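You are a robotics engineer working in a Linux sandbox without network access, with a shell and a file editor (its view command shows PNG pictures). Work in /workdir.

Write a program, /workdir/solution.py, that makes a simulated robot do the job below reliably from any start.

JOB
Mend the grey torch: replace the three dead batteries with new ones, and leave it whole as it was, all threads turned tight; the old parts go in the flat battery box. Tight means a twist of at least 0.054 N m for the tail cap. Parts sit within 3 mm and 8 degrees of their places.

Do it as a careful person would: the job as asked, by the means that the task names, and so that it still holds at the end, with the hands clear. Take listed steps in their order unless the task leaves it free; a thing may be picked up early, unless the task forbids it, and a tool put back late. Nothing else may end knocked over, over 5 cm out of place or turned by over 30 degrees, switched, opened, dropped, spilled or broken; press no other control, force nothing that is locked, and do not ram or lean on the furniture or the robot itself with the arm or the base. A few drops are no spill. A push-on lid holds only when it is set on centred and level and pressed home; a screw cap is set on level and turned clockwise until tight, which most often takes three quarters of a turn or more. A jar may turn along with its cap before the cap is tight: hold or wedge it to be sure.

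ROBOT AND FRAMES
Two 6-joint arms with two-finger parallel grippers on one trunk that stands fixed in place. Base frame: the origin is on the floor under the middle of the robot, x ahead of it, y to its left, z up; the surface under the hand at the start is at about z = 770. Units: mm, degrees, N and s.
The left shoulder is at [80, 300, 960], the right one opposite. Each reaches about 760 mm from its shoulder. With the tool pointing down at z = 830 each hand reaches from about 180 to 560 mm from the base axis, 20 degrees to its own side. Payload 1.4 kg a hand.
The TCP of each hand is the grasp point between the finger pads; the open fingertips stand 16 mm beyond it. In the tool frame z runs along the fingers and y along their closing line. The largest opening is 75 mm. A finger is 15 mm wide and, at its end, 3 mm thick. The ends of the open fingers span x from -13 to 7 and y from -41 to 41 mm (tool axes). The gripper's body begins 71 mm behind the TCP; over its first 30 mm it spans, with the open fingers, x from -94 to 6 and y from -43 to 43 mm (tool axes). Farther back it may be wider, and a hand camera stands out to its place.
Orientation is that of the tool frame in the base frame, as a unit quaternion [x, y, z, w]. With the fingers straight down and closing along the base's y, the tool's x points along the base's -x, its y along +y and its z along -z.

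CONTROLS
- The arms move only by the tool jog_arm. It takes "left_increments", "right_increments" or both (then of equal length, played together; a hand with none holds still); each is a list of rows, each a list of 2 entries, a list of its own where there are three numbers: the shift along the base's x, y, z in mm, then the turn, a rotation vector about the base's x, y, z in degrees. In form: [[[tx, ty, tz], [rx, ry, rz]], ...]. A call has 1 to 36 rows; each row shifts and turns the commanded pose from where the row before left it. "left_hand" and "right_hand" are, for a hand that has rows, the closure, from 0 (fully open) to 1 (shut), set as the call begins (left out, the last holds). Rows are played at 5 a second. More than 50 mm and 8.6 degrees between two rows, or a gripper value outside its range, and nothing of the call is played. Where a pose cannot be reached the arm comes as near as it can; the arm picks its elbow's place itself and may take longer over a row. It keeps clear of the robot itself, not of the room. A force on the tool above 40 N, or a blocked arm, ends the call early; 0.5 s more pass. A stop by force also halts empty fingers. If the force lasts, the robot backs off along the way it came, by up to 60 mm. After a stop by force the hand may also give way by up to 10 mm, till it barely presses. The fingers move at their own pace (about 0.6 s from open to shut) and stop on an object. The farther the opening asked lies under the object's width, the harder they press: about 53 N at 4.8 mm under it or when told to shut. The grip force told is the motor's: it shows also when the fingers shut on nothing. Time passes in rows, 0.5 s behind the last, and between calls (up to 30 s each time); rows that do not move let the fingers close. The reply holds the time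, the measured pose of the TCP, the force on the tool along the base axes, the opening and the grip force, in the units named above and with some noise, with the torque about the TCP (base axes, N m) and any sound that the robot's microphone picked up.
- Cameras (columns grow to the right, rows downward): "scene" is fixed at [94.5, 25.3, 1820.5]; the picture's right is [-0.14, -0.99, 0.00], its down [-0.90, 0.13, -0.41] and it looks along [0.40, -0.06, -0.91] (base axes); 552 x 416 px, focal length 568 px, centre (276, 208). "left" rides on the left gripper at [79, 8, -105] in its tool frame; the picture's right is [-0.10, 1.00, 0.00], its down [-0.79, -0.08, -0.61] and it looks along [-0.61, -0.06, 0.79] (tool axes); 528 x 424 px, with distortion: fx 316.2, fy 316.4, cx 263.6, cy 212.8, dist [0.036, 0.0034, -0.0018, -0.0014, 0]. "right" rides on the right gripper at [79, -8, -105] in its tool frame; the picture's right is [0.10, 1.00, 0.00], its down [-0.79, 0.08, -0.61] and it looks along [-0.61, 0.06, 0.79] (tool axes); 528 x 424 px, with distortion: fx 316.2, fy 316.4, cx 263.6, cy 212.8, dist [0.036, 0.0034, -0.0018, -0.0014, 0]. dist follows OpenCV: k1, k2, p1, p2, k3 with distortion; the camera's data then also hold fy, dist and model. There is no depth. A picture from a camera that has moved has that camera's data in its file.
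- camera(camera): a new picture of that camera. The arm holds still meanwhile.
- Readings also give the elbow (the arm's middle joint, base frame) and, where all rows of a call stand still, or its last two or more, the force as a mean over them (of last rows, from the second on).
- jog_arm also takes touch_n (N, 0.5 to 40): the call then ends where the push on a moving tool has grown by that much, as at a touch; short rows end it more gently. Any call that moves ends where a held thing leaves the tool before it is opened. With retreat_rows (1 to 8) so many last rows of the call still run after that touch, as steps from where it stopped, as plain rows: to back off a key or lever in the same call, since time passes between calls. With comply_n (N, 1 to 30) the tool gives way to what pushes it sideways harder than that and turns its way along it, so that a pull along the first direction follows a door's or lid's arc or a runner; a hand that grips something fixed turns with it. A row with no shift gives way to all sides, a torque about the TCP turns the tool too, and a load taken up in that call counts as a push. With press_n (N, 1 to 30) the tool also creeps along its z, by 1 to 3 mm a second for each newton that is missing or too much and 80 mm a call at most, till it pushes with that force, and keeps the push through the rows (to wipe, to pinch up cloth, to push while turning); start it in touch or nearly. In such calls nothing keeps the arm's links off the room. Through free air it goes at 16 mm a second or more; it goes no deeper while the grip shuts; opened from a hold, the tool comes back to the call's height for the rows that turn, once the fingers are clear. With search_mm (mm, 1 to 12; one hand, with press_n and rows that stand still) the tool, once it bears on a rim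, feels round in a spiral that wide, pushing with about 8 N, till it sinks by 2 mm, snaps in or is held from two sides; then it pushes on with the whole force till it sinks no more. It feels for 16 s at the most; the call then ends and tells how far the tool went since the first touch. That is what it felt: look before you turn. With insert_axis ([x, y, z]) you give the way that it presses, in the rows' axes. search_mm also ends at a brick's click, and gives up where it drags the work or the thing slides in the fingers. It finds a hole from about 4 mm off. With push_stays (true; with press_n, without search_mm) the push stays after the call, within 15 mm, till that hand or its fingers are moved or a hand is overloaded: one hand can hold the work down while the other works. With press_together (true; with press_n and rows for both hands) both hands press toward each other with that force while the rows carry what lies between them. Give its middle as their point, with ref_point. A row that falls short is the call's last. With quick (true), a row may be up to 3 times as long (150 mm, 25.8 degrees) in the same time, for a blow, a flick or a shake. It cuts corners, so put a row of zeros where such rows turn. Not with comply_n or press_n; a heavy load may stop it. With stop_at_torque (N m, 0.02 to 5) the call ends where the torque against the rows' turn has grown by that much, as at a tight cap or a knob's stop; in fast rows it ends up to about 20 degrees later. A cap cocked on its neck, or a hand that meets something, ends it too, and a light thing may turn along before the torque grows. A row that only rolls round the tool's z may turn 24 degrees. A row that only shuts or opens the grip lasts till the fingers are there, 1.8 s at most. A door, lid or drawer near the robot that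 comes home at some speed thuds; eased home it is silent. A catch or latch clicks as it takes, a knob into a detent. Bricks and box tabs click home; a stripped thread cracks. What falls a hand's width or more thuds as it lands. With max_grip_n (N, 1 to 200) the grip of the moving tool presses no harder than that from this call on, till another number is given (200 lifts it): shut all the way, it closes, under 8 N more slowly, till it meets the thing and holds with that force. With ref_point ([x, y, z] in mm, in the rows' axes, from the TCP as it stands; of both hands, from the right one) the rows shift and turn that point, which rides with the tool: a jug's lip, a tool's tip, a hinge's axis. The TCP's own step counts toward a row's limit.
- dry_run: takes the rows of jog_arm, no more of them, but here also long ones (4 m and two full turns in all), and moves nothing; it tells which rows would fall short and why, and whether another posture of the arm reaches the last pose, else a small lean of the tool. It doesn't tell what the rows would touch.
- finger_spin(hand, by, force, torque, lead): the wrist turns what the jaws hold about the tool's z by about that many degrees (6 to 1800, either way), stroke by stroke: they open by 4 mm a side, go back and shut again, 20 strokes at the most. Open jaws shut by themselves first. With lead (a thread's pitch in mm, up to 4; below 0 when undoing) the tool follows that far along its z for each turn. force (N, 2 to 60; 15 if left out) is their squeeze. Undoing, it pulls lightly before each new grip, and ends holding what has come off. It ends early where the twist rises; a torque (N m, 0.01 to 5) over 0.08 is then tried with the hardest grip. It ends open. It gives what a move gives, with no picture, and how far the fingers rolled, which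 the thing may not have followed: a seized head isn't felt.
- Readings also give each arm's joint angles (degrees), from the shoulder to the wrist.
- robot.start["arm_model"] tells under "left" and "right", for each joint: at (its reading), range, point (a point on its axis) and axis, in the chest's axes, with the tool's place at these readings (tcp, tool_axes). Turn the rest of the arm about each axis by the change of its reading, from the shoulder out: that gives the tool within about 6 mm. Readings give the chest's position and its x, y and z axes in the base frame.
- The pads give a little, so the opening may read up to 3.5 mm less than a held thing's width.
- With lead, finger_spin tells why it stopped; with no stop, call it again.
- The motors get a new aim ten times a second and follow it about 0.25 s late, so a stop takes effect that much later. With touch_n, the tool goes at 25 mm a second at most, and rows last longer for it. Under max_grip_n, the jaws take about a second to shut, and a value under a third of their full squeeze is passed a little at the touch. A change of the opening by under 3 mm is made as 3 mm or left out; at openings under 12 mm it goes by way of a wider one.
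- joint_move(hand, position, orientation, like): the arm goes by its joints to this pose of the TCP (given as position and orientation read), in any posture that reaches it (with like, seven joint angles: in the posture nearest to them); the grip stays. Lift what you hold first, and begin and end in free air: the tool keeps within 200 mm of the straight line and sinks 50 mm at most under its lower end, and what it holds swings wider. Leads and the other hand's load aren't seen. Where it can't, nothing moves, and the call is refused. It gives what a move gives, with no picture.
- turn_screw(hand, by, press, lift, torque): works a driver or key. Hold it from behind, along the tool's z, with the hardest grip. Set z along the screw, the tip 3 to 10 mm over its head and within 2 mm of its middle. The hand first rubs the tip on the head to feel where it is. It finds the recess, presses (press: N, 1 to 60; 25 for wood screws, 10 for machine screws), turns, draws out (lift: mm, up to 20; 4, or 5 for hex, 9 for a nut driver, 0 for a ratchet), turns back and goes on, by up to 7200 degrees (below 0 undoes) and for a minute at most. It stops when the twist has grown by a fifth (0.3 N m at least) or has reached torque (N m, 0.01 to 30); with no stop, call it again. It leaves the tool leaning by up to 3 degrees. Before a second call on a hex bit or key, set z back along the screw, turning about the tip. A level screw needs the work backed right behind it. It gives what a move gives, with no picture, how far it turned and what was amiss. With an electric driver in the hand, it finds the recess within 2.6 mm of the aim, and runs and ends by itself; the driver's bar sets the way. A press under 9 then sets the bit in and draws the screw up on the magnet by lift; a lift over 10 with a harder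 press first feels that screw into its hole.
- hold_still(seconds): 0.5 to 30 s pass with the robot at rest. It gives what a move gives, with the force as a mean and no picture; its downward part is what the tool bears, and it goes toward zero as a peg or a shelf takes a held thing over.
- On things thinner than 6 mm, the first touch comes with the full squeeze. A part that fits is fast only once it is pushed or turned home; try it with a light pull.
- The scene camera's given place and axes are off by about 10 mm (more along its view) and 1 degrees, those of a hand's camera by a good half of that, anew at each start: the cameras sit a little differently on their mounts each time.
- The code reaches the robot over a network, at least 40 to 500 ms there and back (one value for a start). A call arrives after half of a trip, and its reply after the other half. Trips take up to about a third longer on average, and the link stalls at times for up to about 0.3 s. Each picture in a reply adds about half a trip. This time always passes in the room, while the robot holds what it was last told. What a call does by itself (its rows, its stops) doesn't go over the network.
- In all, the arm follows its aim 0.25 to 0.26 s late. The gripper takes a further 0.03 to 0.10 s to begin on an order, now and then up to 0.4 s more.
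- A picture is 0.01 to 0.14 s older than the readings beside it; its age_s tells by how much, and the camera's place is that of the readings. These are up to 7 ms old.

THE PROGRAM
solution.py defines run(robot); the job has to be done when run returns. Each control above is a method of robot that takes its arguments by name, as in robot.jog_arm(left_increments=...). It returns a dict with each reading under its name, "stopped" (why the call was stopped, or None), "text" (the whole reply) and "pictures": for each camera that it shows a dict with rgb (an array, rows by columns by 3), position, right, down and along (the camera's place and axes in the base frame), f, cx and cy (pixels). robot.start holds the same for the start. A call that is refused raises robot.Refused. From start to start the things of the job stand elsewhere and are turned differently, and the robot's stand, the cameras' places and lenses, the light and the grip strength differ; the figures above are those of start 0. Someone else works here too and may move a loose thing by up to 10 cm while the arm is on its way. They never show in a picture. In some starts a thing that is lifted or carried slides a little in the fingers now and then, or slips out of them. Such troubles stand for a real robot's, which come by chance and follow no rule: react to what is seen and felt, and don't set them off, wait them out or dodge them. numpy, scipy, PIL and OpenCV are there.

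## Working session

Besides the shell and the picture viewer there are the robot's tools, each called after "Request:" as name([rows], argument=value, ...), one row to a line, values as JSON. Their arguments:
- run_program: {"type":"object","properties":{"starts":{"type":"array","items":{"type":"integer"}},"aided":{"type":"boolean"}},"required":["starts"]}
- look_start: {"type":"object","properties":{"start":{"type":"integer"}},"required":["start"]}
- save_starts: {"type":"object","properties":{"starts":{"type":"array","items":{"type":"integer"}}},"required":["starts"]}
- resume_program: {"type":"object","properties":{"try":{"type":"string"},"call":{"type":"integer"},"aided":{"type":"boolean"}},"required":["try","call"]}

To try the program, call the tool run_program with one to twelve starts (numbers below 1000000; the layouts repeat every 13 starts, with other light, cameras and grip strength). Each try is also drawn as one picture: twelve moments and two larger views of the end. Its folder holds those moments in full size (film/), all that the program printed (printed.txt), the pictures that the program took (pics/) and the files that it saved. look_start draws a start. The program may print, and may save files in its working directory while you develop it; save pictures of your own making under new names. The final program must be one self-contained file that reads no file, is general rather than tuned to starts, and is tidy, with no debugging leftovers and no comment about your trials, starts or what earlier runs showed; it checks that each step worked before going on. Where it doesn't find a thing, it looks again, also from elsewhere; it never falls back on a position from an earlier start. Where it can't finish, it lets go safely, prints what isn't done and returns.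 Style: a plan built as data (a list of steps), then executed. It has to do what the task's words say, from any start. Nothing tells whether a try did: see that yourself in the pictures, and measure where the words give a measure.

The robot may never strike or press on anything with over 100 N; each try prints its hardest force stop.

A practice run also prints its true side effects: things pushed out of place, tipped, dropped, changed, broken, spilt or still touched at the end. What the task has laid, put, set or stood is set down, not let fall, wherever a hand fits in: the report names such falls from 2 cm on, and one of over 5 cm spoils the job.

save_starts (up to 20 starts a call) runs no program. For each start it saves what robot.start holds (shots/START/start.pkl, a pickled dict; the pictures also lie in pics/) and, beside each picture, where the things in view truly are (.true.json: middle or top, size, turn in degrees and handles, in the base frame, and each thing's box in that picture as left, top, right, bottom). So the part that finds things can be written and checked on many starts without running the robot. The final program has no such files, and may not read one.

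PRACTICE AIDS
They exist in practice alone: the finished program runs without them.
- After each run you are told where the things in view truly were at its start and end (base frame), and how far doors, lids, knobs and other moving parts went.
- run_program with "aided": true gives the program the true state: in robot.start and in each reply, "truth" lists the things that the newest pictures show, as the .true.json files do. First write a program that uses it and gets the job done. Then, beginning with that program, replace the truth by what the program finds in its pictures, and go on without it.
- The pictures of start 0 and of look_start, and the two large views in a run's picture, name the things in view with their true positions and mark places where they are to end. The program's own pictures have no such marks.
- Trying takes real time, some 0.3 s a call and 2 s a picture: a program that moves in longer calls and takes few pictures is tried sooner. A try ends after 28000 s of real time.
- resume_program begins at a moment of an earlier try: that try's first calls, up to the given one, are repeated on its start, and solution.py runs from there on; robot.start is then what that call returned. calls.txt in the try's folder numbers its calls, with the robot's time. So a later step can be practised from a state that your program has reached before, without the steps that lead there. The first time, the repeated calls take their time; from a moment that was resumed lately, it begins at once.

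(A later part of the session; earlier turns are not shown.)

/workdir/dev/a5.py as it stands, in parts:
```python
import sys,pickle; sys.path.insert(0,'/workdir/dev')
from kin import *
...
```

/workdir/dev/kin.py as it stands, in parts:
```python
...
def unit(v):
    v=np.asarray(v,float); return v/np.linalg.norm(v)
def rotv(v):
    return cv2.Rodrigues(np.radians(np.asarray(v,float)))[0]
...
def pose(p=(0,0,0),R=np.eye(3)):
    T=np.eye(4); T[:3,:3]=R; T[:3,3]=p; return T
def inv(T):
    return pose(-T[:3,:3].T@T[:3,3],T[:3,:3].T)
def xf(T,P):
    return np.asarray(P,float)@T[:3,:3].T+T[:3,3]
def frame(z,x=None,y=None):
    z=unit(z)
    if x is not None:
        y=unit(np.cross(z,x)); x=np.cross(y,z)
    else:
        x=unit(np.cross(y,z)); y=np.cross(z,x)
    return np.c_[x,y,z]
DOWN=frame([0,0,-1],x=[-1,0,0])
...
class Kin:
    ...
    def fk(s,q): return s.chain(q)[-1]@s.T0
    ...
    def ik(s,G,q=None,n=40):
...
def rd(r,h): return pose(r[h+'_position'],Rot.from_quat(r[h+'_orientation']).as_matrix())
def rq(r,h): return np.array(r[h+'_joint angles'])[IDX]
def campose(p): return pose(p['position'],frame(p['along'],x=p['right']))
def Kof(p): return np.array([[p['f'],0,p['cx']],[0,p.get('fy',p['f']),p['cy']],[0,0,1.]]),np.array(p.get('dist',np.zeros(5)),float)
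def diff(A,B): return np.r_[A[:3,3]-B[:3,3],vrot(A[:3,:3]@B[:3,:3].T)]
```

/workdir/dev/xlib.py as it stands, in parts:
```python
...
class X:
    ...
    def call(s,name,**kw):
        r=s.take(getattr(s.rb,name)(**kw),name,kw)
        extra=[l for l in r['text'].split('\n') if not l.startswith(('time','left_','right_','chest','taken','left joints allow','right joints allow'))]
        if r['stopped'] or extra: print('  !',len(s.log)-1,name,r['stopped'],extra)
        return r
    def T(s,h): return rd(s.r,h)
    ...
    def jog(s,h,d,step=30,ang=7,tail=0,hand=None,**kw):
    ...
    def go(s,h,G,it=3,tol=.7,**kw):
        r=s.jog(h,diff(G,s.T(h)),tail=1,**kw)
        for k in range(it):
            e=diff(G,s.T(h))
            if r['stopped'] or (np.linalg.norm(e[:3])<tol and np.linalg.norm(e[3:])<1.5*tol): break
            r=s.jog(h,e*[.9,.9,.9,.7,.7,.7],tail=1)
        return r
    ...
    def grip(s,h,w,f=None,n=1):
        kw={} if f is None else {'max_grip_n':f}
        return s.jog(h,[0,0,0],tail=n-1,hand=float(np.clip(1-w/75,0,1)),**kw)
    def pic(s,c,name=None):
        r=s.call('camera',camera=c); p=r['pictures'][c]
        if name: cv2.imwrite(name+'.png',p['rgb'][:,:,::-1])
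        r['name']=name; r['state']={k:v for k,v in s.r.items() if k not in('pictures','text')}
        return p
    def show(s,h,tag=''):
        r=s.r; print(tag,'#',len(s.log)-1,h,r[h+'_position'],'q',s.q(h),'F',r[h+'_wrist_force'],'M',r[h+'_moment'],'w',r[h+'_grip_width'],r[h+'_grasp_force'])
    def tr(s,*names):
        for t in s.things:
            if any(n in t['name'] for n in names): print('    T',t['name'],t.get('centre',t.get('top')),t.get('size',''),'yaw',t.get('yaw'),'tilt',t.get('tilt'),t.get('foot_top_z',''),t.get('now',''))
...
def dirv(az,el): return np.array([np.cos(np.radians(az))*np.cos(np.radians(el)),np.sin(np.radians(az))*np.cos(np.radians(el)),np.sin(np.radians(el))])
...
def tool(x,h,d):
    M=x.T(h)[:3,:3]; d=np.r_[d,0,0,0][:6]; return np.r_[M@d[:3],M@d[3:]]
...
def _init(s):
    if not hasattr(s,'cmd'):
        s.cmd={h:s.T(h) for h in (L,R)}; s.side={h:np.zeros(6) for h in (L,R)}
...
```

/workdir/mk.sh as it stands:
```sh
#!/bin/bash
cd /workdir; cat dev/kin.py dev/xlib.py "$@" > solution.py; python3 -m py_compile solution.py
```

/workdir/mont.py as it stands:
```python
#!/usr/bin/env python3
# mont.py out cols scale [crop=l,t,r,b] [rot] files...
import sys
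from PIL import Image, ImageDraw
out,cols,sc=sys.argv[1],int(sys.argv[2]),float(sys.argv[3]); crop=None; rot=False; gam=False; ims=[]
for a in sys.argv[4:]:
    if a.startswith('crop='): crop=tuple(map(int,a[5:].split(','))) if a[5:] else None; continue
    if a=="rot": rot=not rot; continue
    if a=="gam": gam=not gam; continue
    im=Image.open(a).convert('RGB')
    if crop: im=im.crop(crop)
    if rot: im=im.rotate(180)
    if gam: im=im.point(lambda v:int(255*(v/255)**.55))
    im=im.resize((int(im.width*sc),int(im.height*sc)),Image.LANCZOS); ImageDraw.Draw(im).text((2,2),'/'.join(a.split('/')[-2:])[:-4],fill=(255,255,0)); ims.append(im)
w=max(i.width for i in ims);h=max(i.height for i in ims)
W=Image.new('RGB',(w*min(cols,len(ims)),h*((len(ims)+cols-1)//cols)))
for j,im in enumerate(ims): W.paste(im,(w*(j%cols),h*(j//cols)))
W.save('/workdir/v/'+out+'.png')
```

```bash
cd /workdir && d=runs/010_start1; grep -v zoom $d/printed.txt | head -28 | cut -c1-150; grep camera $d/calls.txt | tail -7 | tr '\n' ';'; ./mont.py a 4 1.6 gam crop=130,0,430,300 $d/r[0-6].png
```

```text
 # 0 left [275.4, 54.0, 921.6] q [ 47.8 -11.1 134.7  16.5  87.6  -1.9] F [1.0, -0.4, 0.1] M [0.04, 0.09, 0.09] w 28.3 26.9
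 # 0 right [291.9, 43.8, 870.7] q [34.  42.3 94.7 49.8 40.3 81.2] F [-1.4, -0.7, 0.5] M [0.04, -0.04, -0.08] w 29.7 56.3
   e left [-2.5   2.5   0.27  0.49 -1.81  0.52]
   e left [ 0.1   0.7  -0.93  0.11 -0.04  0.32]
   e left [-0.6  -0.5   1.07 -0.   -0.03 -0.2 ]
   e left [-0.    0.2   0.47  0.13  0.02 -0.23]
 # 15 left [271.6, 55.4, 924.7] q [ 36.9 -14.7 141.7  17.   81.1  82.2] F [1.6, -1.3, 2.0] M [0.06, -0.06, -0.1] w 28.6 27.4
 # 16 left [270.2, 58.3, 929.4] q [ 36.6 -16.  141.7  18.3  81.1  82.9] F [3.7, -3.5, -1.9] M [0.12, -0.09, -0.13] w 28.6 26.9
28.3 [ 53.47  -3.02 -16.58]
    T tail cap [277.0, 61.0, 912.0] [29.0, 29.0, 18.0] yaw 67.0 tilt 34 [893.0, 931.0] 
 # 30 left [272.5, 55.9, 924.3] q [ 36.6 -15.3 143.1  15.1  80.9  83.8] F [2.7, -2.8, 2.7] M [0.03, 0.01, -0.07] w 28.3 27.7
 # 31 left [271.6, 58.9, 928.1] q [ 36.2 -16.7 143.3  16.1  80.8  83.8] F [4.1, -4.7, -2.0] M [0.04, 0.02, -0.08] w 28.3 27.9
28.6 [ 58.42  -5.75 -14.9 ]
    T tail cap [281.0, 61.0, 908.0] [29.0, 29.0, 18.0] yaw -114.0 tilt 36 [889.0, 927.0] 
 # 45 left [270.2, 56.1, 922.1] q [ 36.2 -15.1 143.6  14.1  79.6  80.5] F [1.2, -0.8, 2.5] M [0.03, -0.03, -0.18] w 28.3 26.8
 # 46 left [269.0, 58.2, 926.8] q [ 35.9 -16.4 143.6  15.4  79.5  81.3] F [4.5, -5.1, -2.3] M [0.01, -0.06, -0.16] w 28.3 25.9
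28.6 [ 57.91  -4.72 -14.77]
    T tail cap [277.0, 61.0, 908.0] [29.0, 29.0, 18.0] yaw 59.0 tilt 36 [890.0, 927.0] 
 # 60 left [271.8, 58.2, 921.7] q [ 35.9 -14.3 142.2  16.4  79.9  80.5] F [2.6, -1.2, 0.8] M [-0.1, -0.09, -0.21] w 28.3 27.2
 # 61 left [270.1, 60.2, 926.0] q [ 35.8 -15.7 142.3  17.5  80.1  81.5] F [4.7, -5.5, -1.5] M [0.08, 0.05, -0.17] w 28.3 26.9
28.3 [ 57.03  -4.63 -13.75]
    T tail cap [278.0, 63.0, 908.0] [29.0, 29.0, 18.0] yaw -123.0 tilt 34 [889.0, 926.0] 
 # 75 left [275.8, 55.8, 914.9] q [ 36.7 -13.9 144.5  11.7  81.6  81.5] F [2.2, -1.5, 0.8] M [0.12, -0.07, -0.15] w 28.3 26.9
 # 76 left [274.9, 58.6, 921.3] q [ 36.3 -15.7 144.4  13.   81.6  81.9] F [5.2, -4.3, -2.4] M [0.11, -0.04, -0.11] w 28.3 25.7
28.3 [ 54.07  -2.22 -13.81]
    T battery carrier [292.0, 46.0, 877.0] [24.0, 24.0, 54.0] yaw 44.0 tilt 34 [848.0, 907.0] 
    T tail cap [279.0, 62.0, 907.0] [29.0, 29.0, 18.0] yaw 49.0 tilt 36 [890.0, 924.0] 
  ! 80 jog_arm None ['heard: thud']
77 85.1 s camera;92 110.0 s camera;107 134.5 s camera;122 158.9 s camera;137 183.6 s camera;152 208.1 s camera;167 231.1 s camera;
```

View /workdir/v/a.png

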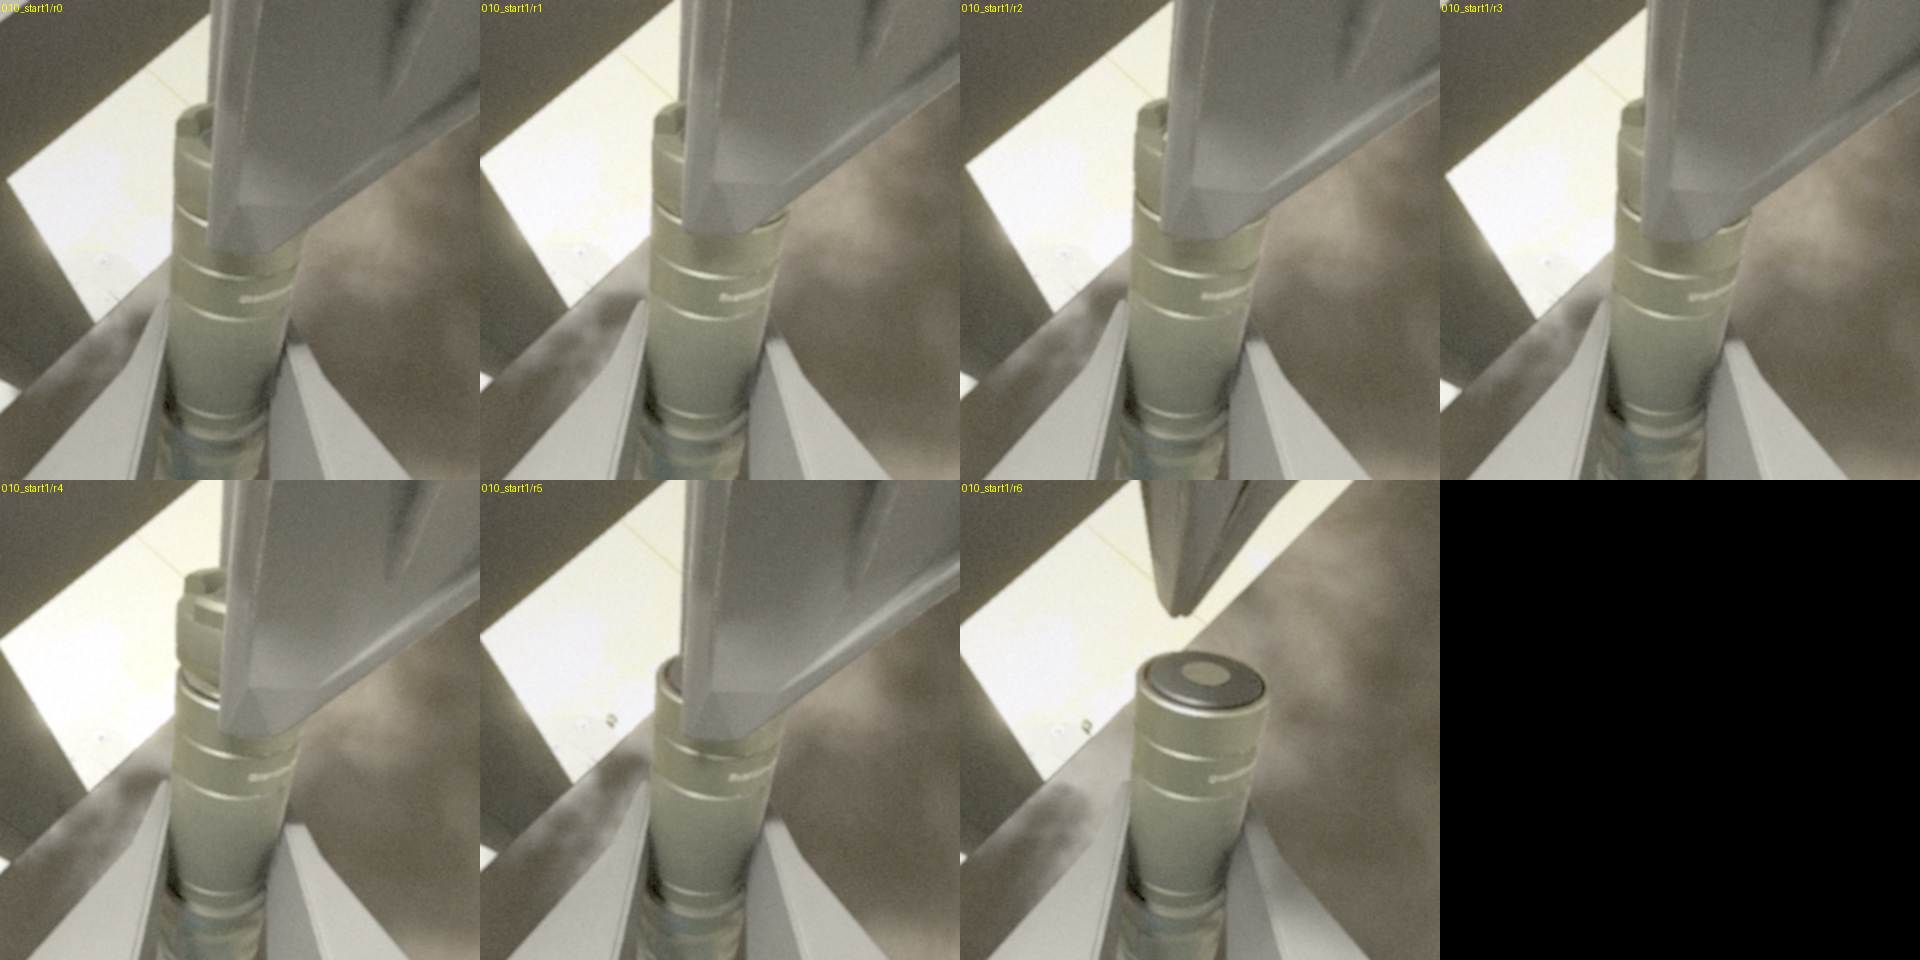

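```bash
cd /workdir
cat > dev/e7.py <<'EOF'
def main(x):
    x.jog(L,tool(x,L,[0,0,-50])); x.grip(L,75); x.go(L,pose([280,200,930],DOWN),it=0)
    x.go(R,pose([330,20,860],frame([0,0,-1],x=dirv(200,0))),it=1); x.show(R); x.pic(R,'r0'); x.tr('torch','carrier')
    for k,(p,z) in enumerate([(70,820),(60,820),(50,825),(40,830)]):
        x.go(R,pose([330,20,z],frame(dirv(20,-p),x=[0,0,-1])),it=2); x.show(R); x.pic(R,f'r{k+1}'); x.tr('zoom','carrier','dead')
    x.go(R,pose([330,20,860],frame([0,0,-1],x=dirv(200,0))),it=1); x.show(R); x.pic(R,'r5'); x.tr('zoom','carrier','dead')
EOF
./mk.sh dev/e7.py
```

```text
(no output)
```

Request:
resume_program(try="010_start1", call=167, aided=true)

```text
start 1: the program ran to its end; ended at 260 s after 25 calls; force stops 0; side effects: torch/cap on the floor; torch is still touched; torch head is still touched; picture: runs/011_start1/film.png
truly, at the start (base frame, mm): torch middle [342.0, 147.0, 822.0], turned -41.0 degrees; new white battery middle [408.0, 299.0, 798.0], turned 150.0 degrees; new white battery middle [409.0, 254.0, 798.0], turned 150.0 degrees; new white battery middle [410.0, 209.0, 798.0], turned 150.0 degrees; tail cap middle [342.0, 147.0, 867.0], turned -41.0 degrees; lower case middle [415.0, -355.0, 796.0], turned -90.0 degrees; battery stand middle [427.0, 254.0, 781.0], turned -89.0 degrees; assembly board middle [355.0, -355.0, 779.0], turned -90.0 degrees; dynamo middle [415.0, -220.0, 791.0], turned -90.0 degrees; upper case middle [305.0, -355.0, 792.0], turned -90.0 degrees; middle gear middle [310.0, -220.0, 786.0], turned -90.0 degrees; untested alkaline battery middle [539.0, -317.0, 779.0], turned 157.0 degrees; test battery box middle [542.0, -330.0, 791.0], turned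 -95.0 degrees; small gear middle [415.0, -155.0, 788.0], turned -90.0 degrees; untested alkaline battery middle [550.0, -295.0, 779.0], turned -3.0 degrees; untested alkaline battery middle [542.0, -356.0, 779.0], turned 17.0 degrees
truly, at the end (base frame, mm): battery carrier middle [303.0, -1.0, 782.0], turned -64.0 degrees; torch middle [335.0, 10.0, 854.0], turned -52.0 degrees; new white battery middle [408.0, 299.0, 798.0], turned 150.0 degrees; new white battery middle [409.0, 254.0, 798.0], turned 150.0 degrees; new white battery middle [410.0, 209.0, 798.0], turned 150.0 degrees; tail cap middle [-557.0, 826.0, 9.0], turned -33.0 degrees; dead battery middle [306.0, -3.0, 787.0], turned 26.0 degrees; dead battery middle [298.0, 4.0, 782.0], turned -154.0 degrees; grey torch zoom head middle [369.0, 23.0, 847.0], slid to 0.3 (shut 0.0, open 14.0); grey torch carrier first contact spring middle [285.0, -14.0, 788.0], slid to 1.1 (shut 0.0, open 3.0); storage cell middle [325.0, -103.0, 789.0], turned -90.0 degrees; storage cell middle [405.0, -103.0, 789.0], turned -90.0 degrees; drive gear middle [310.0, -155.0, 792.0], turned -90.0 degrees; battery stand middle [427.0, 254.0, 781.0], turned -89.0 degrees; middle gear middle [310.0, -220.0, 786.0], turned -90.0 degrees; dynamo middle [415.0, -220.0, 791.0], turned -90.0 degrees
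truly, parts that move: grey torch button slides from 0 (shut) to 2 (open) mm: -0 at the start, -0 to -0 on the way, -0 at the end; grey torch zoom head slides from 0 (shut) to 14 (open) mm: 0 at the start, 0 to 0.3 on the way, 0.3 at the end; grey torch carrier first contact spring slides from 0 (shut) to 3 (open) mm: 1.1 at the start, 1.1 to 1.1 on the way, 1.1 at the end
M [-0.06, -0.02, -0.04] w 28.0 47.3
    T battery carrier [324.0, 0.0, 807.0] [24.0, 24.0, 54.0] yaw -79.0 tilt 101 [785.0, 828.0] 
    T grey torch zoom head [370.0, 18.0, 817.0]  yaw None tilt None  0.2
 # 13 right [329.8, 20.9, 821.2] q [ 53.3  26.9 111.1  16.1 105.8  29.6] F [3.7, 3.7, -2.9] M [0.03, -0.07, -0.12] w 28.0 47.9
    T battery carrier [311.0, -5.0, 795.0] [24.0, 24.0, 54.0] yaw -94.0 tilt 110 [770.0, 819.0] 
    T dead battery [312.0, -9.0, 800.0] [44.0, 10.0, 10.0] yaw 22.0 tilt 41 [786.0, 815.0] 
    T dead battery [307.0, 0.0, 795.0] [44.0, 10.0, 10.0] yaw -158.0 tilt 84 [782.0, 808.0] 
    T grey torch zoom head [370.0, 18.0, 819.0]  yaw None tilt None  0.2
    T grey torch carrier first contact spring [292.0, -18.0, 793.0]  yaw None tilt None  1.1
 # 17 right [329.2, 20.1, 824.5] q [ 55.8  22.6 121.4   1.6 112.   28.9] F [-0.1, -1.3, -0.4] M [0.06, 0.06, 0.01] w 28.0 47.9
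    T battery carrier [313.0, -5.0, 792.0] [24.0, 24.0, 54.0] yaw -102.0 tilt 117 [766.0, 819.0] 
    T dead battery [314.0, -9.0, 798.0] [44.0, 10.0, 10.0] yaw 22.0 tilt 42 [782.0, 815.0] 
    T dead battery [309.0, 0.0, 792.0] [44.0, 10.0, 10.0] yaw -158.0 tilt 87 [777.0, 807.0] 
    T grey torch zoom head [368.0, 18.0, 826.0]  yaw None tilt None  0.2
    T grey torch carrier first contact spring [294.0, -18.0, 788.0]  yaw None tilt None  1.1
 # 21 right [328.3, 21.6, 829.8] q [ 58.4  20.3 129.9 -13.4 118.1  27.2] F [1.9, 2.1, -1.9] M [0.02, -0.08, 0.02] w 28.0 47.7
    T battery carrier [320.0, -1.0, 795.0] [24.0, 24.0, 54.0] yaw -108.0 tilt 126 [766.0, 824.0] 
    T dead battery [320.0, -5.0, 800.0] [44.0, 10.0, 10.0] yaw 23.0 tilt 48 [781.0, 819.0] 
    T dead battery [315.0, 4.0, 794.0] [44.0, 10.0, 10.0] yaw -156.0 tilt 87 [777.0, 812.0] 
    T grey torch zoom head [366.0, 19.0, 835.0]  yaw None tilt None  0.2
    T grey torch carrier first contact spring [302.0, -13.0, 787.0]  yaw None tilt None  1.1
 # 24 right [330.6, 21.0, 860.7] q [47.1 46.  67.5 66.5 90.  27.2] F [-5.0, -3.1, -0.2] M [0.0, -0.06, -0.06] w 28.0 47.6
    T battery carrier [303.0, -1.0, 782.0] [24.0, 24.0, 54.0] yaw -64.0 tilt 90 [765.0, 798.0] 
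    T dead battery [306.0, -3.0, 787.0] [44.0, 10.0, 10.0] yaw 26.0 tilt 34 [780.0, 794.0] 
    T dead battery [298.0, 4.0, 782.0] [44.0, 10.0, 10.0] yaw -154.0 tilt 86 [777.0, 788.0] 
    T grey torch zoom head [369.0, 23.0, 847.0]  yaw None tilt None  0.3
    T grey torch carrier first contact spring [285.0, -14.0, 788.0]  yaw None tilt None  1.1
```

```bash
cd /workdir && d=runs/011_start1; head -9 $d/printed.txt | cut -c1-150; ./mont.py a 3 2 gam crop=130,0,430,250 $d/r[0-5].png
```

```text
 # 5 right [330.2, 19.9, 860.6] q [47.1 45.9 67.6 66.6 90.  26.9] F [6.3, 5.8, -0.3] M [0.01, 0.08, -0.02] w 28.0 47.7
    T battery carrier [322.0, 2.0, 853.0] [24.0, 24.0, 54.0] yaw -61.0 tilt 81 [833.0, 874.0] 
    T torch [336.0, 7.0, 852.0] [29.0, 29.0, 80.0] yaw -56.0 tilt 81 [826.0, 878.0] 
    T grey torch zoom head [369.0, 20.0, 847.0]  yaw None tilt None  0.1
    T torch leaflet [608.0, 134.0, 903.0] [420.0, 193.0, 265.0] yaw -94.0 tilt 0 [770.0, 1035.0] 
 # 9 right [329.8, 20.6, 822.4] q [ 50.9  32.1 100.   30.3  99.8  29.2] F [-2.2, -4.5, 0.4] M [-0.06, -0.02, -0.04] w 28.0 47.3
    T battery carrier [324.0, 0.0, 807.0] [24.0, 24.0, 54.0] yaw -79.0 tilt 101 [785.0, 828.0] 
    T grey torch zoom head [370.0, 18.0, 817.0]  yaw None tilt None  0.2
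 # 13 right [329.8, 20.9, 821.2] q [ 53.3  26.9 111.1  16.1 105.8  29.6] F [3.7, 3.7, -2.9] M [0.03, -0.07, -0.12] w 28.0 47.9
```

View /workdir/v/a.png

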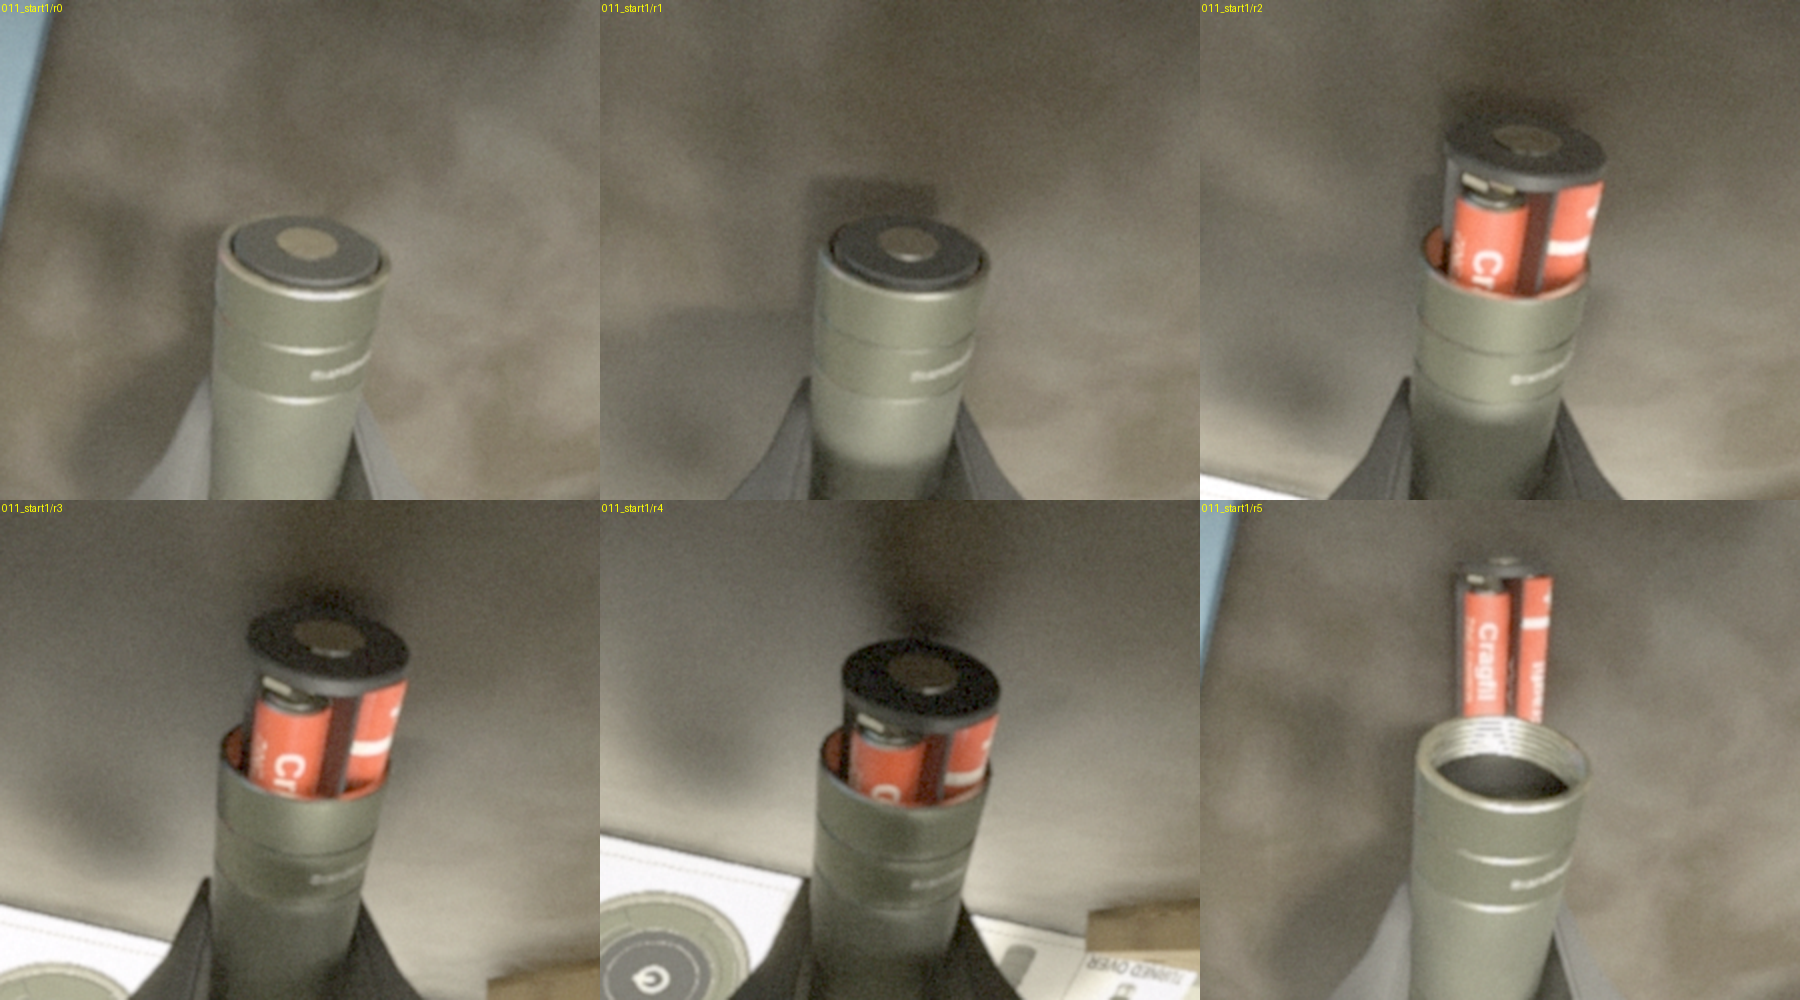

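```bash
cd /workdir
cat > dev/e8.py <<'EOF'
HULL=np.array([[a,b,16] for a in(-13,7) for b in(-41,41)]+[[a,b,c] for a in(-100,8) for b in(-62,62) for c in(-71,-110)]+[[a,b,c] for a in(65,100) for b in(-25,25) for c in(-85,-125)]+[[a,b,-220] for a in(-120,0) for b in(-45,45)],float)
def main(x):
    rng=np.random.default_rng(int(x.r['left_position'][1]*10)); _init(x)
    def ok(h,q):
        P=xf(x.kin[h].fk(q),HULL); s=1 if h==L else -1
        return P[:,2].min()>895 and (P[:,0]-(P[:,2]-770)*.45).max()<400 and P[:,0].min()>150 and (s*P[:,1]).min()>-90
    def path(h,q1):
        q0=x.kin[h].ik(x.cmd[h],x.q(h))[0]; n=int(np.abs(q1-q0).sum()/7)+1
        return [q0+(q1-q0)*t for t in np.arange(1,n+1)/n]
    def play(h,Q):
        rows=[]
        for q in Q:
            G=x.kin[h].fk(q); d=diff(G,x.cmd[h]); x.cmd[h]=G; rows.append([list(d[:3]),list(d[3:])])
        rows+=[[[0,0,0],[0,0,0]]]*4
        for i in range(0,len(rows),36): x.call('jog_arm',**{h+'_increments':rows[i:i+36]})
    x.to({L:pose([300,320,950],DOWN),R:pose([300,-320,950],DOWN)})
    for h,s in ((L,1),(R,-1)):
        C=inv(rd(x.rb.start,h))@campose(x.rb.start['pictures'][h]); home=x.q(h); n=0
        while n<28:
            q=np.array([rng.uniform(0,65),rng.uniform(-25,50),rng.uniform(70,150),rng.uniform(-60,80),rng.uniform(35,135),rng.uniform(-105,105)])
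            if not ok(h,q): continue
            V=inv(x.kin[h].fk(q)@C); p=xf(V,[520,60,840])
            if p[2]<150 or abs(p[0]/p[2])>.5 or not -.5<p[1]/p[2]<-.1: continue
            Q=path(h,q)
            if not all(ok(h,a) for a in Q+path(h,home)[-1:]) or not all(ok(h,q+(home-q)*t) for t in np.linspace(0,1,9)): continue
            play(h,Q); x.pic(h); n+=1
        play(h,path(h,home))
EOF
./mk.sh dev/e8.py
```

```text
(no output)
```

Request:
run_program(starts=[1,3,11], aided=true)

```text
start 1: the program ran to its end; ended at 384 s after 128 calls; force stops 0; side effects: none; picture: runs/012_start1/film.png
truly, at the start (base frame, mm): torch middle [342.0, 147.0, 822.0], turned -41.0 degrees; new white battery middle [408.0, 299.0, 798.0], turned 150.0 degrees; new white battery middle [409.0, 254.0, 798.0], turned 150.0 degrees; new white battery middle [410.0, 209.0, 798.0], turned 150.0 degrees; tail cap middle [342.0, 147.0, 867.0], turned -41.0 degrees; lower case middle [415.0, -355.0, 796.0], turned -90.0 degrees; battery stand middle [427.0, 254.0, 781.0], turned -89.0 degrees; assembly board middle [355.0, -355.0, 779.0], turned -90.0 degrees; dynamo middle [415.0, -220.0, 791.0], turned -90.0 degrees; upper case middle [305.0, -355.0, 792.0], turned -90.0 degrees; middle gear middle [310.0, -220.0, 786.0], turned -90.0 degrees; untested alkaline battery middle [539.0, -317.0, 779.0], turned 157.0 degrees; test battery box middle [542.0, -330.0, 791.0], turned -95.0 degrees; small gear middle [415.0, -155.0, 788.0], turned -90.0 degrees; untested alkaline battery middle [550.0, -295.0, 779.0], turned -3.0 degrees; untested alkaline battery middle [542.0, -356.0, 779.0], turned 17.0 degrees
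truly, at the end (base frame, mm): torch middle [342.0, 147.0, 822.0], turned -41.0 degrees; new white battery middle [408.0, 299.0, 798.0], turned 150.0 degrees; new white battery middle [409.0, 254.0, 798.0], turned 150.0 degrees; new white battery middle [410.0, 209.0, 798.0], turned 150.0 degrees; tail cap middle [342.0, 147.0, 867.0], turned -41.0 degrees; flat battery box top [557.0, -197.0, 773.0], turned -70.0 degrees; upper case middle [305.0, -355.0, 792.0], turned -90.0 degrees; assembly board middle [355.0, -355.0, 779.0], turned -90.0 degrees; middle gear middle [310.0, -220.0, 786.0], turned -90.0 degrees; lower case middle [415.0, -355.0, 796.0], turned -90.0 degrees; battery stand middle [427.0, 254.0, 781.0], turned -89.0 degrees; dynamo middle [415.0, -220.0, 791.0], turned -90.0 degrees; drive gear middle [310.0, -155.0, 792.0], turned -90.0 degrees; grey torch zoom head middle [342.0, 147.0, 786.0], slid to 0.0 (shut 0.0, open 14.0); small gear middle [415.0, -155.0, 788.0], turned -90.0 degrees; lamp board middle [415.0, -490.0, 794.0], turned -90.0 degrees
truly, parts that move: grey torch zoom head slides from 0 (shut) to 14 (open) mm: 0 at the start, 0 to 0 on the way, 0 at the end; grey torch button slides from 0 (shut) to 2 (open) mm: -0 at the start, -0 to -0 on the way, -0 at the end

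start 3: the program ran to its end; ended at 431 s after 131 calls; force stops 0; side effects: none; picture: runs/012_start3/film.png
truly, at the start (base frame, mm): torch middle [316.0, 228.0, 822.0], turned -39.0 degrees; new white battery middle [387.0, 355.0, 798.0], turned 149.0 degrees; new white battery middle [386.0, 310.0, 798.0], turned 149.0 degrees; new white battery middle [386.0, 265.0, 798.0], turned 149.0 degrees; tail cap middle [316.0, 228.0, 867.0], turned -39.0 degrees; flat battery box top [556.0, -125.0, 773.0], turned -77.0 degrees; lower case middle [415.0, -305.0, 796.0], turned -90.0 degrees; battery stand middle [404.0, 310.0, 781.0], turned -91.0 degrees; grey torch button middle [316.0, 228.0, 875.0], slid to -0.0 (shut 0.0, open 2.0); assembly board middle [355.0, -305.0, 779.0], turned -90.0 degrees; upper case middle [305.0, -305.0, 792.0], turned -90.0 degrees; grey torch zoom head middle [316.0, 228.0, 786.0], slid to 0.0 (shut 0.0, open 14.0); dynamo middle [415.0, -170.0, 791.0], turned -90.0 degrees; lamp board middle [415.0, -440.0, 794.0], turned -90.0 degrees; test battery box middle [542.0, -280.0, 791.0], turned -95.0 degrees; untested alkaline battery middle [542.0, -306.0, 779.0], turned 17.0 degrees
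truly, at the end (base frame, mm): torch middle [316.0, 228.0, 822.0], turned -39.0 degrees; new white battery middle [387.0, 355.0, 798.0], turned 149.0 degrees; new white battery middle [386.0, 310.0, 798.0], turned 149.0 degrees; new white battery middle [386.0, 265.0, 798.0], turned 149.0 degrees; tail cap middle [316.0, 228.0, 867.0], turned -39.0 degrees; flat battery box top [556.0, -125.0, 773.0], turned -77.0 degrees; upper case middle [305.0, -305.0, 792.0], turned -90.0 degrees; assembly board middle [355.0, -305.0, 779.0], turned -90.0 degrees; grey torch zoom head middle [316.0, 228.0, 786.0], slid to 0.0 (shut 0.0, open 14.0); battery stand middle [404.0, 310.0, 781.0], turned -91.0 degrees; lower case middle [415.0, -305.0, 796.0], turned -90.0 degrees; middle gear middle [310.0, -170.0, 786.0], turned -90.0 degrees; lamp board middle [415.0, -440.0, 794.0], turned -90.0 degrees; winding crank middle [305.0, -472.0, 790.0], turned -90.0 degrees; dynamo middle [415.0, -170.0, 791.0], turned -90.0 degrees; front lens middle [415.0, -500.0, 794.0], turned -90.0 degrees
truly, parts that move: grey torch button slides from 0 (shut) to 2 (open) mm: -0 at the start, -0 to -0 on the way, -0 at the end; grey torch zoom head slides from 0 (shut) to 14 (open) mm: 0 at the start, 0 to 0 on the way, 0 at the end

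start 11: the program ran to its end; ended at 441 s after 128 calls; force stops 0; side effects: none; picture: runs/012_start11/film.png
truly, at the start (base frame, mm): torch middle [263.0, 151.0, 822.0], turned -61.0 degrees; new white battery middle [371.0, 320.0, 798.0], turned 150.0 degrees; new white battery middle [372.0, 275.0, 798.0], turned 150.0 degrees; new white battery middle [372.0, 230.0, 798.0], turned 150.0 degrees; tail cap middle [263.0, 151.0, 867.0], turned -61.0 degrees; lower case middle [365.0, -305.0, 796.0], turned -90.0 degrees; battery stand middle [390.0, 275.0, 781.0], turned -90.0 degrees; test battery box middle [492.0, -280.0, 791.0], turned -95.0 degrees; untested alkaline battery middle [492.0, -306.0, 779.0], turned 17.0 degrees; assembly board middle [305.0, -305.0, 779.0], turned -90.0 degrees; untested alkaline battery middle [489.0, -267.0, 779.0], turned 157.0 degrees; untested alkaline battery middle [500.0, -245.0, 779.0], turned -3.0 degrees; lamp board middle [365.0, -440.0, 794.0], turned -90.0 degrees; dynamo middle [365.0, -170.0, 791.0], turned -90.0 degrees; rechargeable battery middle [528.0, -391.0, 779.0], turned -38.0 degrees; rechargeable battery box middle [525.0, -416.0, 791.0], turned -104.0 degrees
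truly, at the end (base frame, mm): torch middle [263.0, 151.0, 822.0], turned -61.0 degrees; new white battery middle [371.0, 320.0, 798.0], turned 150.0 degrees; new white battery middle [372.0, 275.0, 798.0], turned 150.0 degrees; new white battery middle [372.0, 230.0, 798.0], turned 150.0 degrees; tail cap middle [263.0, 151.0, 867.0], turned -61.0 degrees; flat battery box top [505.0, -161.0, 773.0], turned -85.0 degrees; upper case middle [255.0, -305.0, 792.0], turned -90.0 degrees; assembly board middle [305.0, -305.0, 779.0], turned -90.0 degrees; lower case middle [365.0, -305.0, 796.0], turned -90.0 degrees; grey torch button middle [263.0, 151.0, 875.0], slid to -0.0 (shut 0.0, open 2.0); battery stand middle [390.0, 275.0, 781.0], turned -90.0 degrees; lamp board middle [365.0, -440.0, 794.0], turned -90.0 degrees; middle gear middle [260.0, -170.0, 786.0], turned -90.0 degrees; dynamo middle [365.0, -170.0, 791.0], turned -90.0 degrees; winding crank middle [255.0, -472.0, 790.0], turned -90.0 degrees; grey torch zoom head middle [263.0, 151.0, 786.0], slid to 0.0 (shut 0.0, open 14.0)
truly, parts that move: grey torch button slides from 0 (shut) to 2 (open) mm: -0 at the start, -0 to -0 on the way, -0 at the end; grey torch zoom head slides from 0 (shut) to 14 (open) mm: 0 at the start, 0 to 0 on the way, 0 at the end
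```

```bash
cd /workdir
./mont.py a 6 .55 $(for s in 1 3 11; do ls runs/012_start$s/pics/*.png | awk 'NR%10==5'; done)
```

```text
(no output)
```

View /workdir/v/a.png

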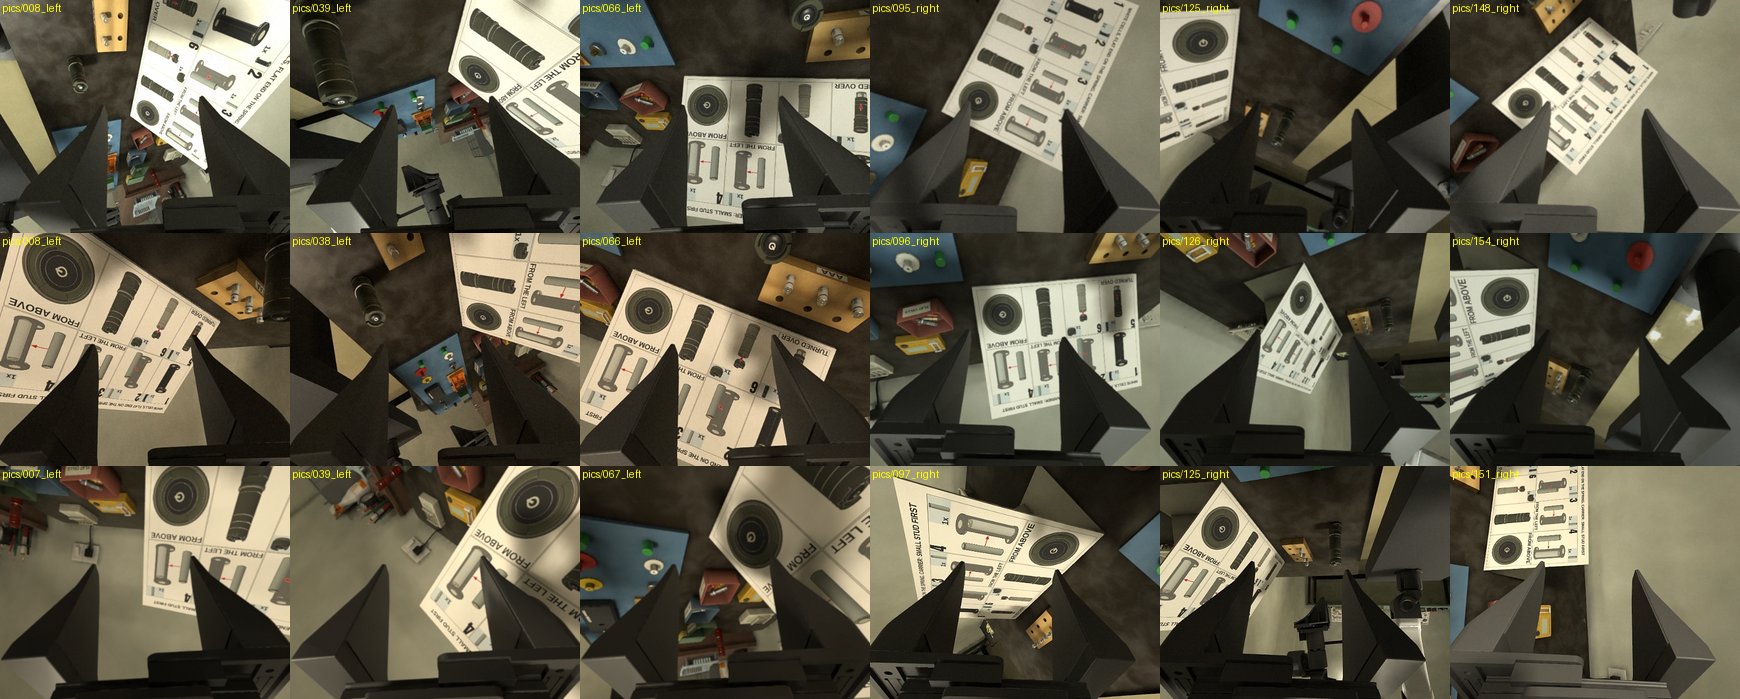

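```bash
cd /workdir && cat > dev/sfm.py <<'EOF'
import sys,pickle,time; sys.path.insert(0,'/workdir/dev')
from kin import *
import scipy.sparse as sp
from scipy.sparse.csgraph import connected_components
np.set_printoptions(precision=2,suppress=True,linewidth=200)
def hand_mask(h):
    m=np.full((424,528),255,np.uint8)
    for poly in ([(160,160),(215,160),(215,325),(325,325),(325,160),(385,160),(528,290),(528,424),(0,424),(0,290)],):
        cv2.fillPoly(m,[np.array(poly)],0)
    return m
def feats(p,h):
    g=cv2.cvtColor(p['rgb'],cv2.COLOR_RGB2GRAY); g=(255*(g/255.)**.7).astype(np.uint8)
    k,d=cv2.SIFT_create(900,contrastThreshold=.025,enable_precise_upscale=True).detectAndCompute(g,hand_mask(h))
    if d is None: return np.zeros((0,2)),np.zeros((0,128),np.float32)
    d=np.sqrt(d/d.sum(1,keepdims=True)); K,D=Kof(p)
    return cv2.undistortPoints(np.array([a.pt for a in k])[:,None],K,D)[:,0],d
def tracks(F,C):
    off=np.cumsum([0]+[len(f[0]) for f in F]); E=[]
    rays=[np.c_[f[0],np.ones(len(f[0]))]@c[:3,:3].T for f,c in zip(F,C)]
    rays=[r/np.linalg.norm(r,axis=1,keepdims=True) for r in rays]
    for i in range(len(F)):
        for j in range(i):
            if min(len(F[i][0]),len(F[j][0]))<10: continue
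            S=F[i][1]@F[j][1].T; b=S.argmax(1); a=np.arange(len(b)); top=S[a,b]; mut=S.argmax(0)[b]==a
            S[a,b]=0; g=mut&((1-top)<.6*(1-S.max(1))); a,b=a[g],b[g]
            t=unit(C[i][:3,3]-C[j][:3,3]); g=np.abs(np.cross(rays[i][a],rays[j][b])@t)<.12+25/np.linalg.norm(C[i][:3,3]-C[j][:3,3]); a,b=a[g],b[g]
            if len(a)<14: continue
            _,m=cv2.findEssentialMat(F[i][0][a],F[j][0][b],np.eye(3),cv2.USAC_DEFAULT,.99,1/316)
            if m is None or m.sum()<12: continue
            g=m[:,0]>0; E.append(np.c_[a[g]+off[i],b[g]+off[j]])
    E=np.vstack(E); N=off[-1]
    lab=connected_components(sp.coo_matrix((np.ones(len(E)),E.T),(N,N)),directed=False)[1]
    cam=np.repeat(np.arange(len(F)),np.diff(off)); uv=np.vstack([f[0] for f in F])
    g=np.bincount(lab)[lab]>=3
    return cam[g],np.unique(lab[g],return_inverse=True)[1],uv[g]
def triang(C,cam,pt,uv):
    d=np.einsum('nij,nj->ni',C[cam,:3,:3],np.c_[uv,np.ones(len(uv))]); d/=np.linalg.norm(d,axis=1,keepdims=True)
    M=np.eye(3)-.999*d[:,:,None]*d[:,None]; A=np.zeros((pt.max()+1,3,3)); b=np.zeros((pt.max()+1,3))
    np.add.at(A,pt,M); np.add.at(b,pt,np.einsum('nij,nj->ni',M,C[cam,:3,3]+350*d))
    return np.linalg.solve(A,b[...,None])[...,0]
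def lin(C,X,cam,pt,uv,sc):
    Rm=C[cam,:3,:3]; w=X[pt]-C[cam,:3,3]; p=np.einsum('nji,nj->ni',Rm,w); z=np.maximum(p[:,2],30)
    r=316*(uv-p[:,:2]/z[:,None]); e=np.linalg.norm(r,axis=1); wt=(p[:,2]>30)/np.sqrt(1+(e/sc)**2)/sc
    A=np.zeros((len(z),2,3)); A[:,0,0]=A[:,1,1]=1; A[:,:,2]=-p[:,:2]/z[:,None]
    Jp=A@Rm.transpose(0,2,1)*(316*wt/z)[:,None,None]
    Jc=np.concatenate([-Jp,np.cross(Jp,w[:,None])*np.pi/180],2); r=r*wt[:,None]
    n,m=len(C),len(X); V=np.tile(np.eye(3)*1e-5,(m,1,1)); np.add.at(V,pt,Jp.transpose(0,2,1)@Jp)
    ptr=np.arange(len(z)+1); Sc=sp.bsr_matrix((Jc,cam,ptr),shape=(2*len(z),6*n)).tocsr(); Sp=sp.bsr_matrix((Jp,pt,ptr),shape=(2*len(z),3*m)).tocsr()
    Vi=sp.bsr_matrix((np.linalg.inv(V),np.arange(m),np.arange(m+1))).tocsr(); W=Sc.T@Sp; r=r.ravel(); gp=Sp.T@r
    return (Sc.T@Sc-W@Vi@W.T).toarray(),Sc.T@r-W@(Vi@gp),(lambda dc:(Vi@(gp-W.T@dc)).reshape(-1,3)),e
def step(T,d): return pose(T[:3,3]+d[:3],rotv(d[3:])@T[:3,:3])
def load(d):
    log=pickle.load(open(d+'/log.pkl','rb')); st=log[0][2]; V=[]; prev={h:rq(st,h) for h in('left','right')}
    for n,kw,r in log:
        if n=='camera' and kw['camera']!='scene':
            h=kw['camera']; q=rq(r['state'],h); V.append(dict(h=h,p=r['pictures'][h],q=q,s=r['state'],dq=q-prev[h])); prev[h]=q
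    return st,V
if __name__=='__main__':
  for d in sys.argv[1:]:
    st,V=load(d); t=time.time(); C0=np.array([campose(v['p']) for v in V]); F=[feats(v['p'],v['h']) for v in V]
    cam,pt,uv=tracks(F,C0); print(d,len(cam),pt.max(),time.time()-t,np.bincount(cam))
    C=C0.copy(); X=triang(C,cam,pt,uv); pw=np.tile([1/15.]*3+[1/3.]*3,len(C))**2
    for sc in (20,10,10,5,5,3,2,1.5,1,1,.6,.6,.5,.5,.5):
        for k in range(2): X=X+lin(C,X,cam,pt,uv,sc)[2](np.zeros(6*len(C)))*.7
        S,g,back,e=lin(C,X,cam,pt,uv,sc); dv=np.concatenate([diff(a,b) for a,b in zip(C,C0)])
        dc=np.linalg.solve(S+np.diag(pw),g-pw*dv); X=X+back(dc); C=np.array([step(c,a) for c,a in zip(C,dc.reshape(-1,6))])
    print('px',np.percentile(e,[25,50,75,90]),time.time()-t); print(dv.reshape(-1,6).std(0))
    pickle.dump((C,X,cam,pt,uv,S),open(d+'/sfm.pkl','wb'))
EOF
python3 dev/sfm.py runs/012_start{1,3,11}
```

```text
runs/012_start1 11999 1221 5.352456331253052 [220 219 144 214 270 185 194 163 177 142 191 152 153 224 265 273 276 210 126 271 163 172 221 223 171 222 203 302 251 333 274 358 302 179 186 344 313  66 330  89 139 160 216 194 207 178 273 165 168
 173 317 280  94 306 206 152]
px [ 0.21  0.62 19.77 85.42] 6.913450479507446
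[3.82 3.84 4.58 2.37 0.58 0.49]
runs/012_start3 11495 1146 5.408691167831421 [207 221 145 138 199 123 200 202 131 141 168 178 182 161 188 160 120 173 252 197 173 141 143 149 187 239 167 187 170 151 317 319 334 306 219 200 309 207 259 296 164 216 119 276 308 171 185 269 243
 210 332 179 203 103 318 240]
px [ 0.22  0.65 17.99 87.11] 6.975559234619141
[5.43 5.12 9.91 3.03 1.82 1.01]
runs/012_start11 13853 1418 3.8559956550598145 [372 333 394 319 296 370 459 437 337 375 376 343 273 364 356 282 354 446 383 317 286 134 387 384 348 309 320 468 190  99 158 135 169 145  60 177 118 168 143 165  66  83 183 184 122 246 145 162 112
 156 180 168 112 173  66 146]
px [ 0.18  0.45  9.03 90.77] 5.537181615829468
[7.28 4.72 7.08 2.17 3.95 0.49]
```

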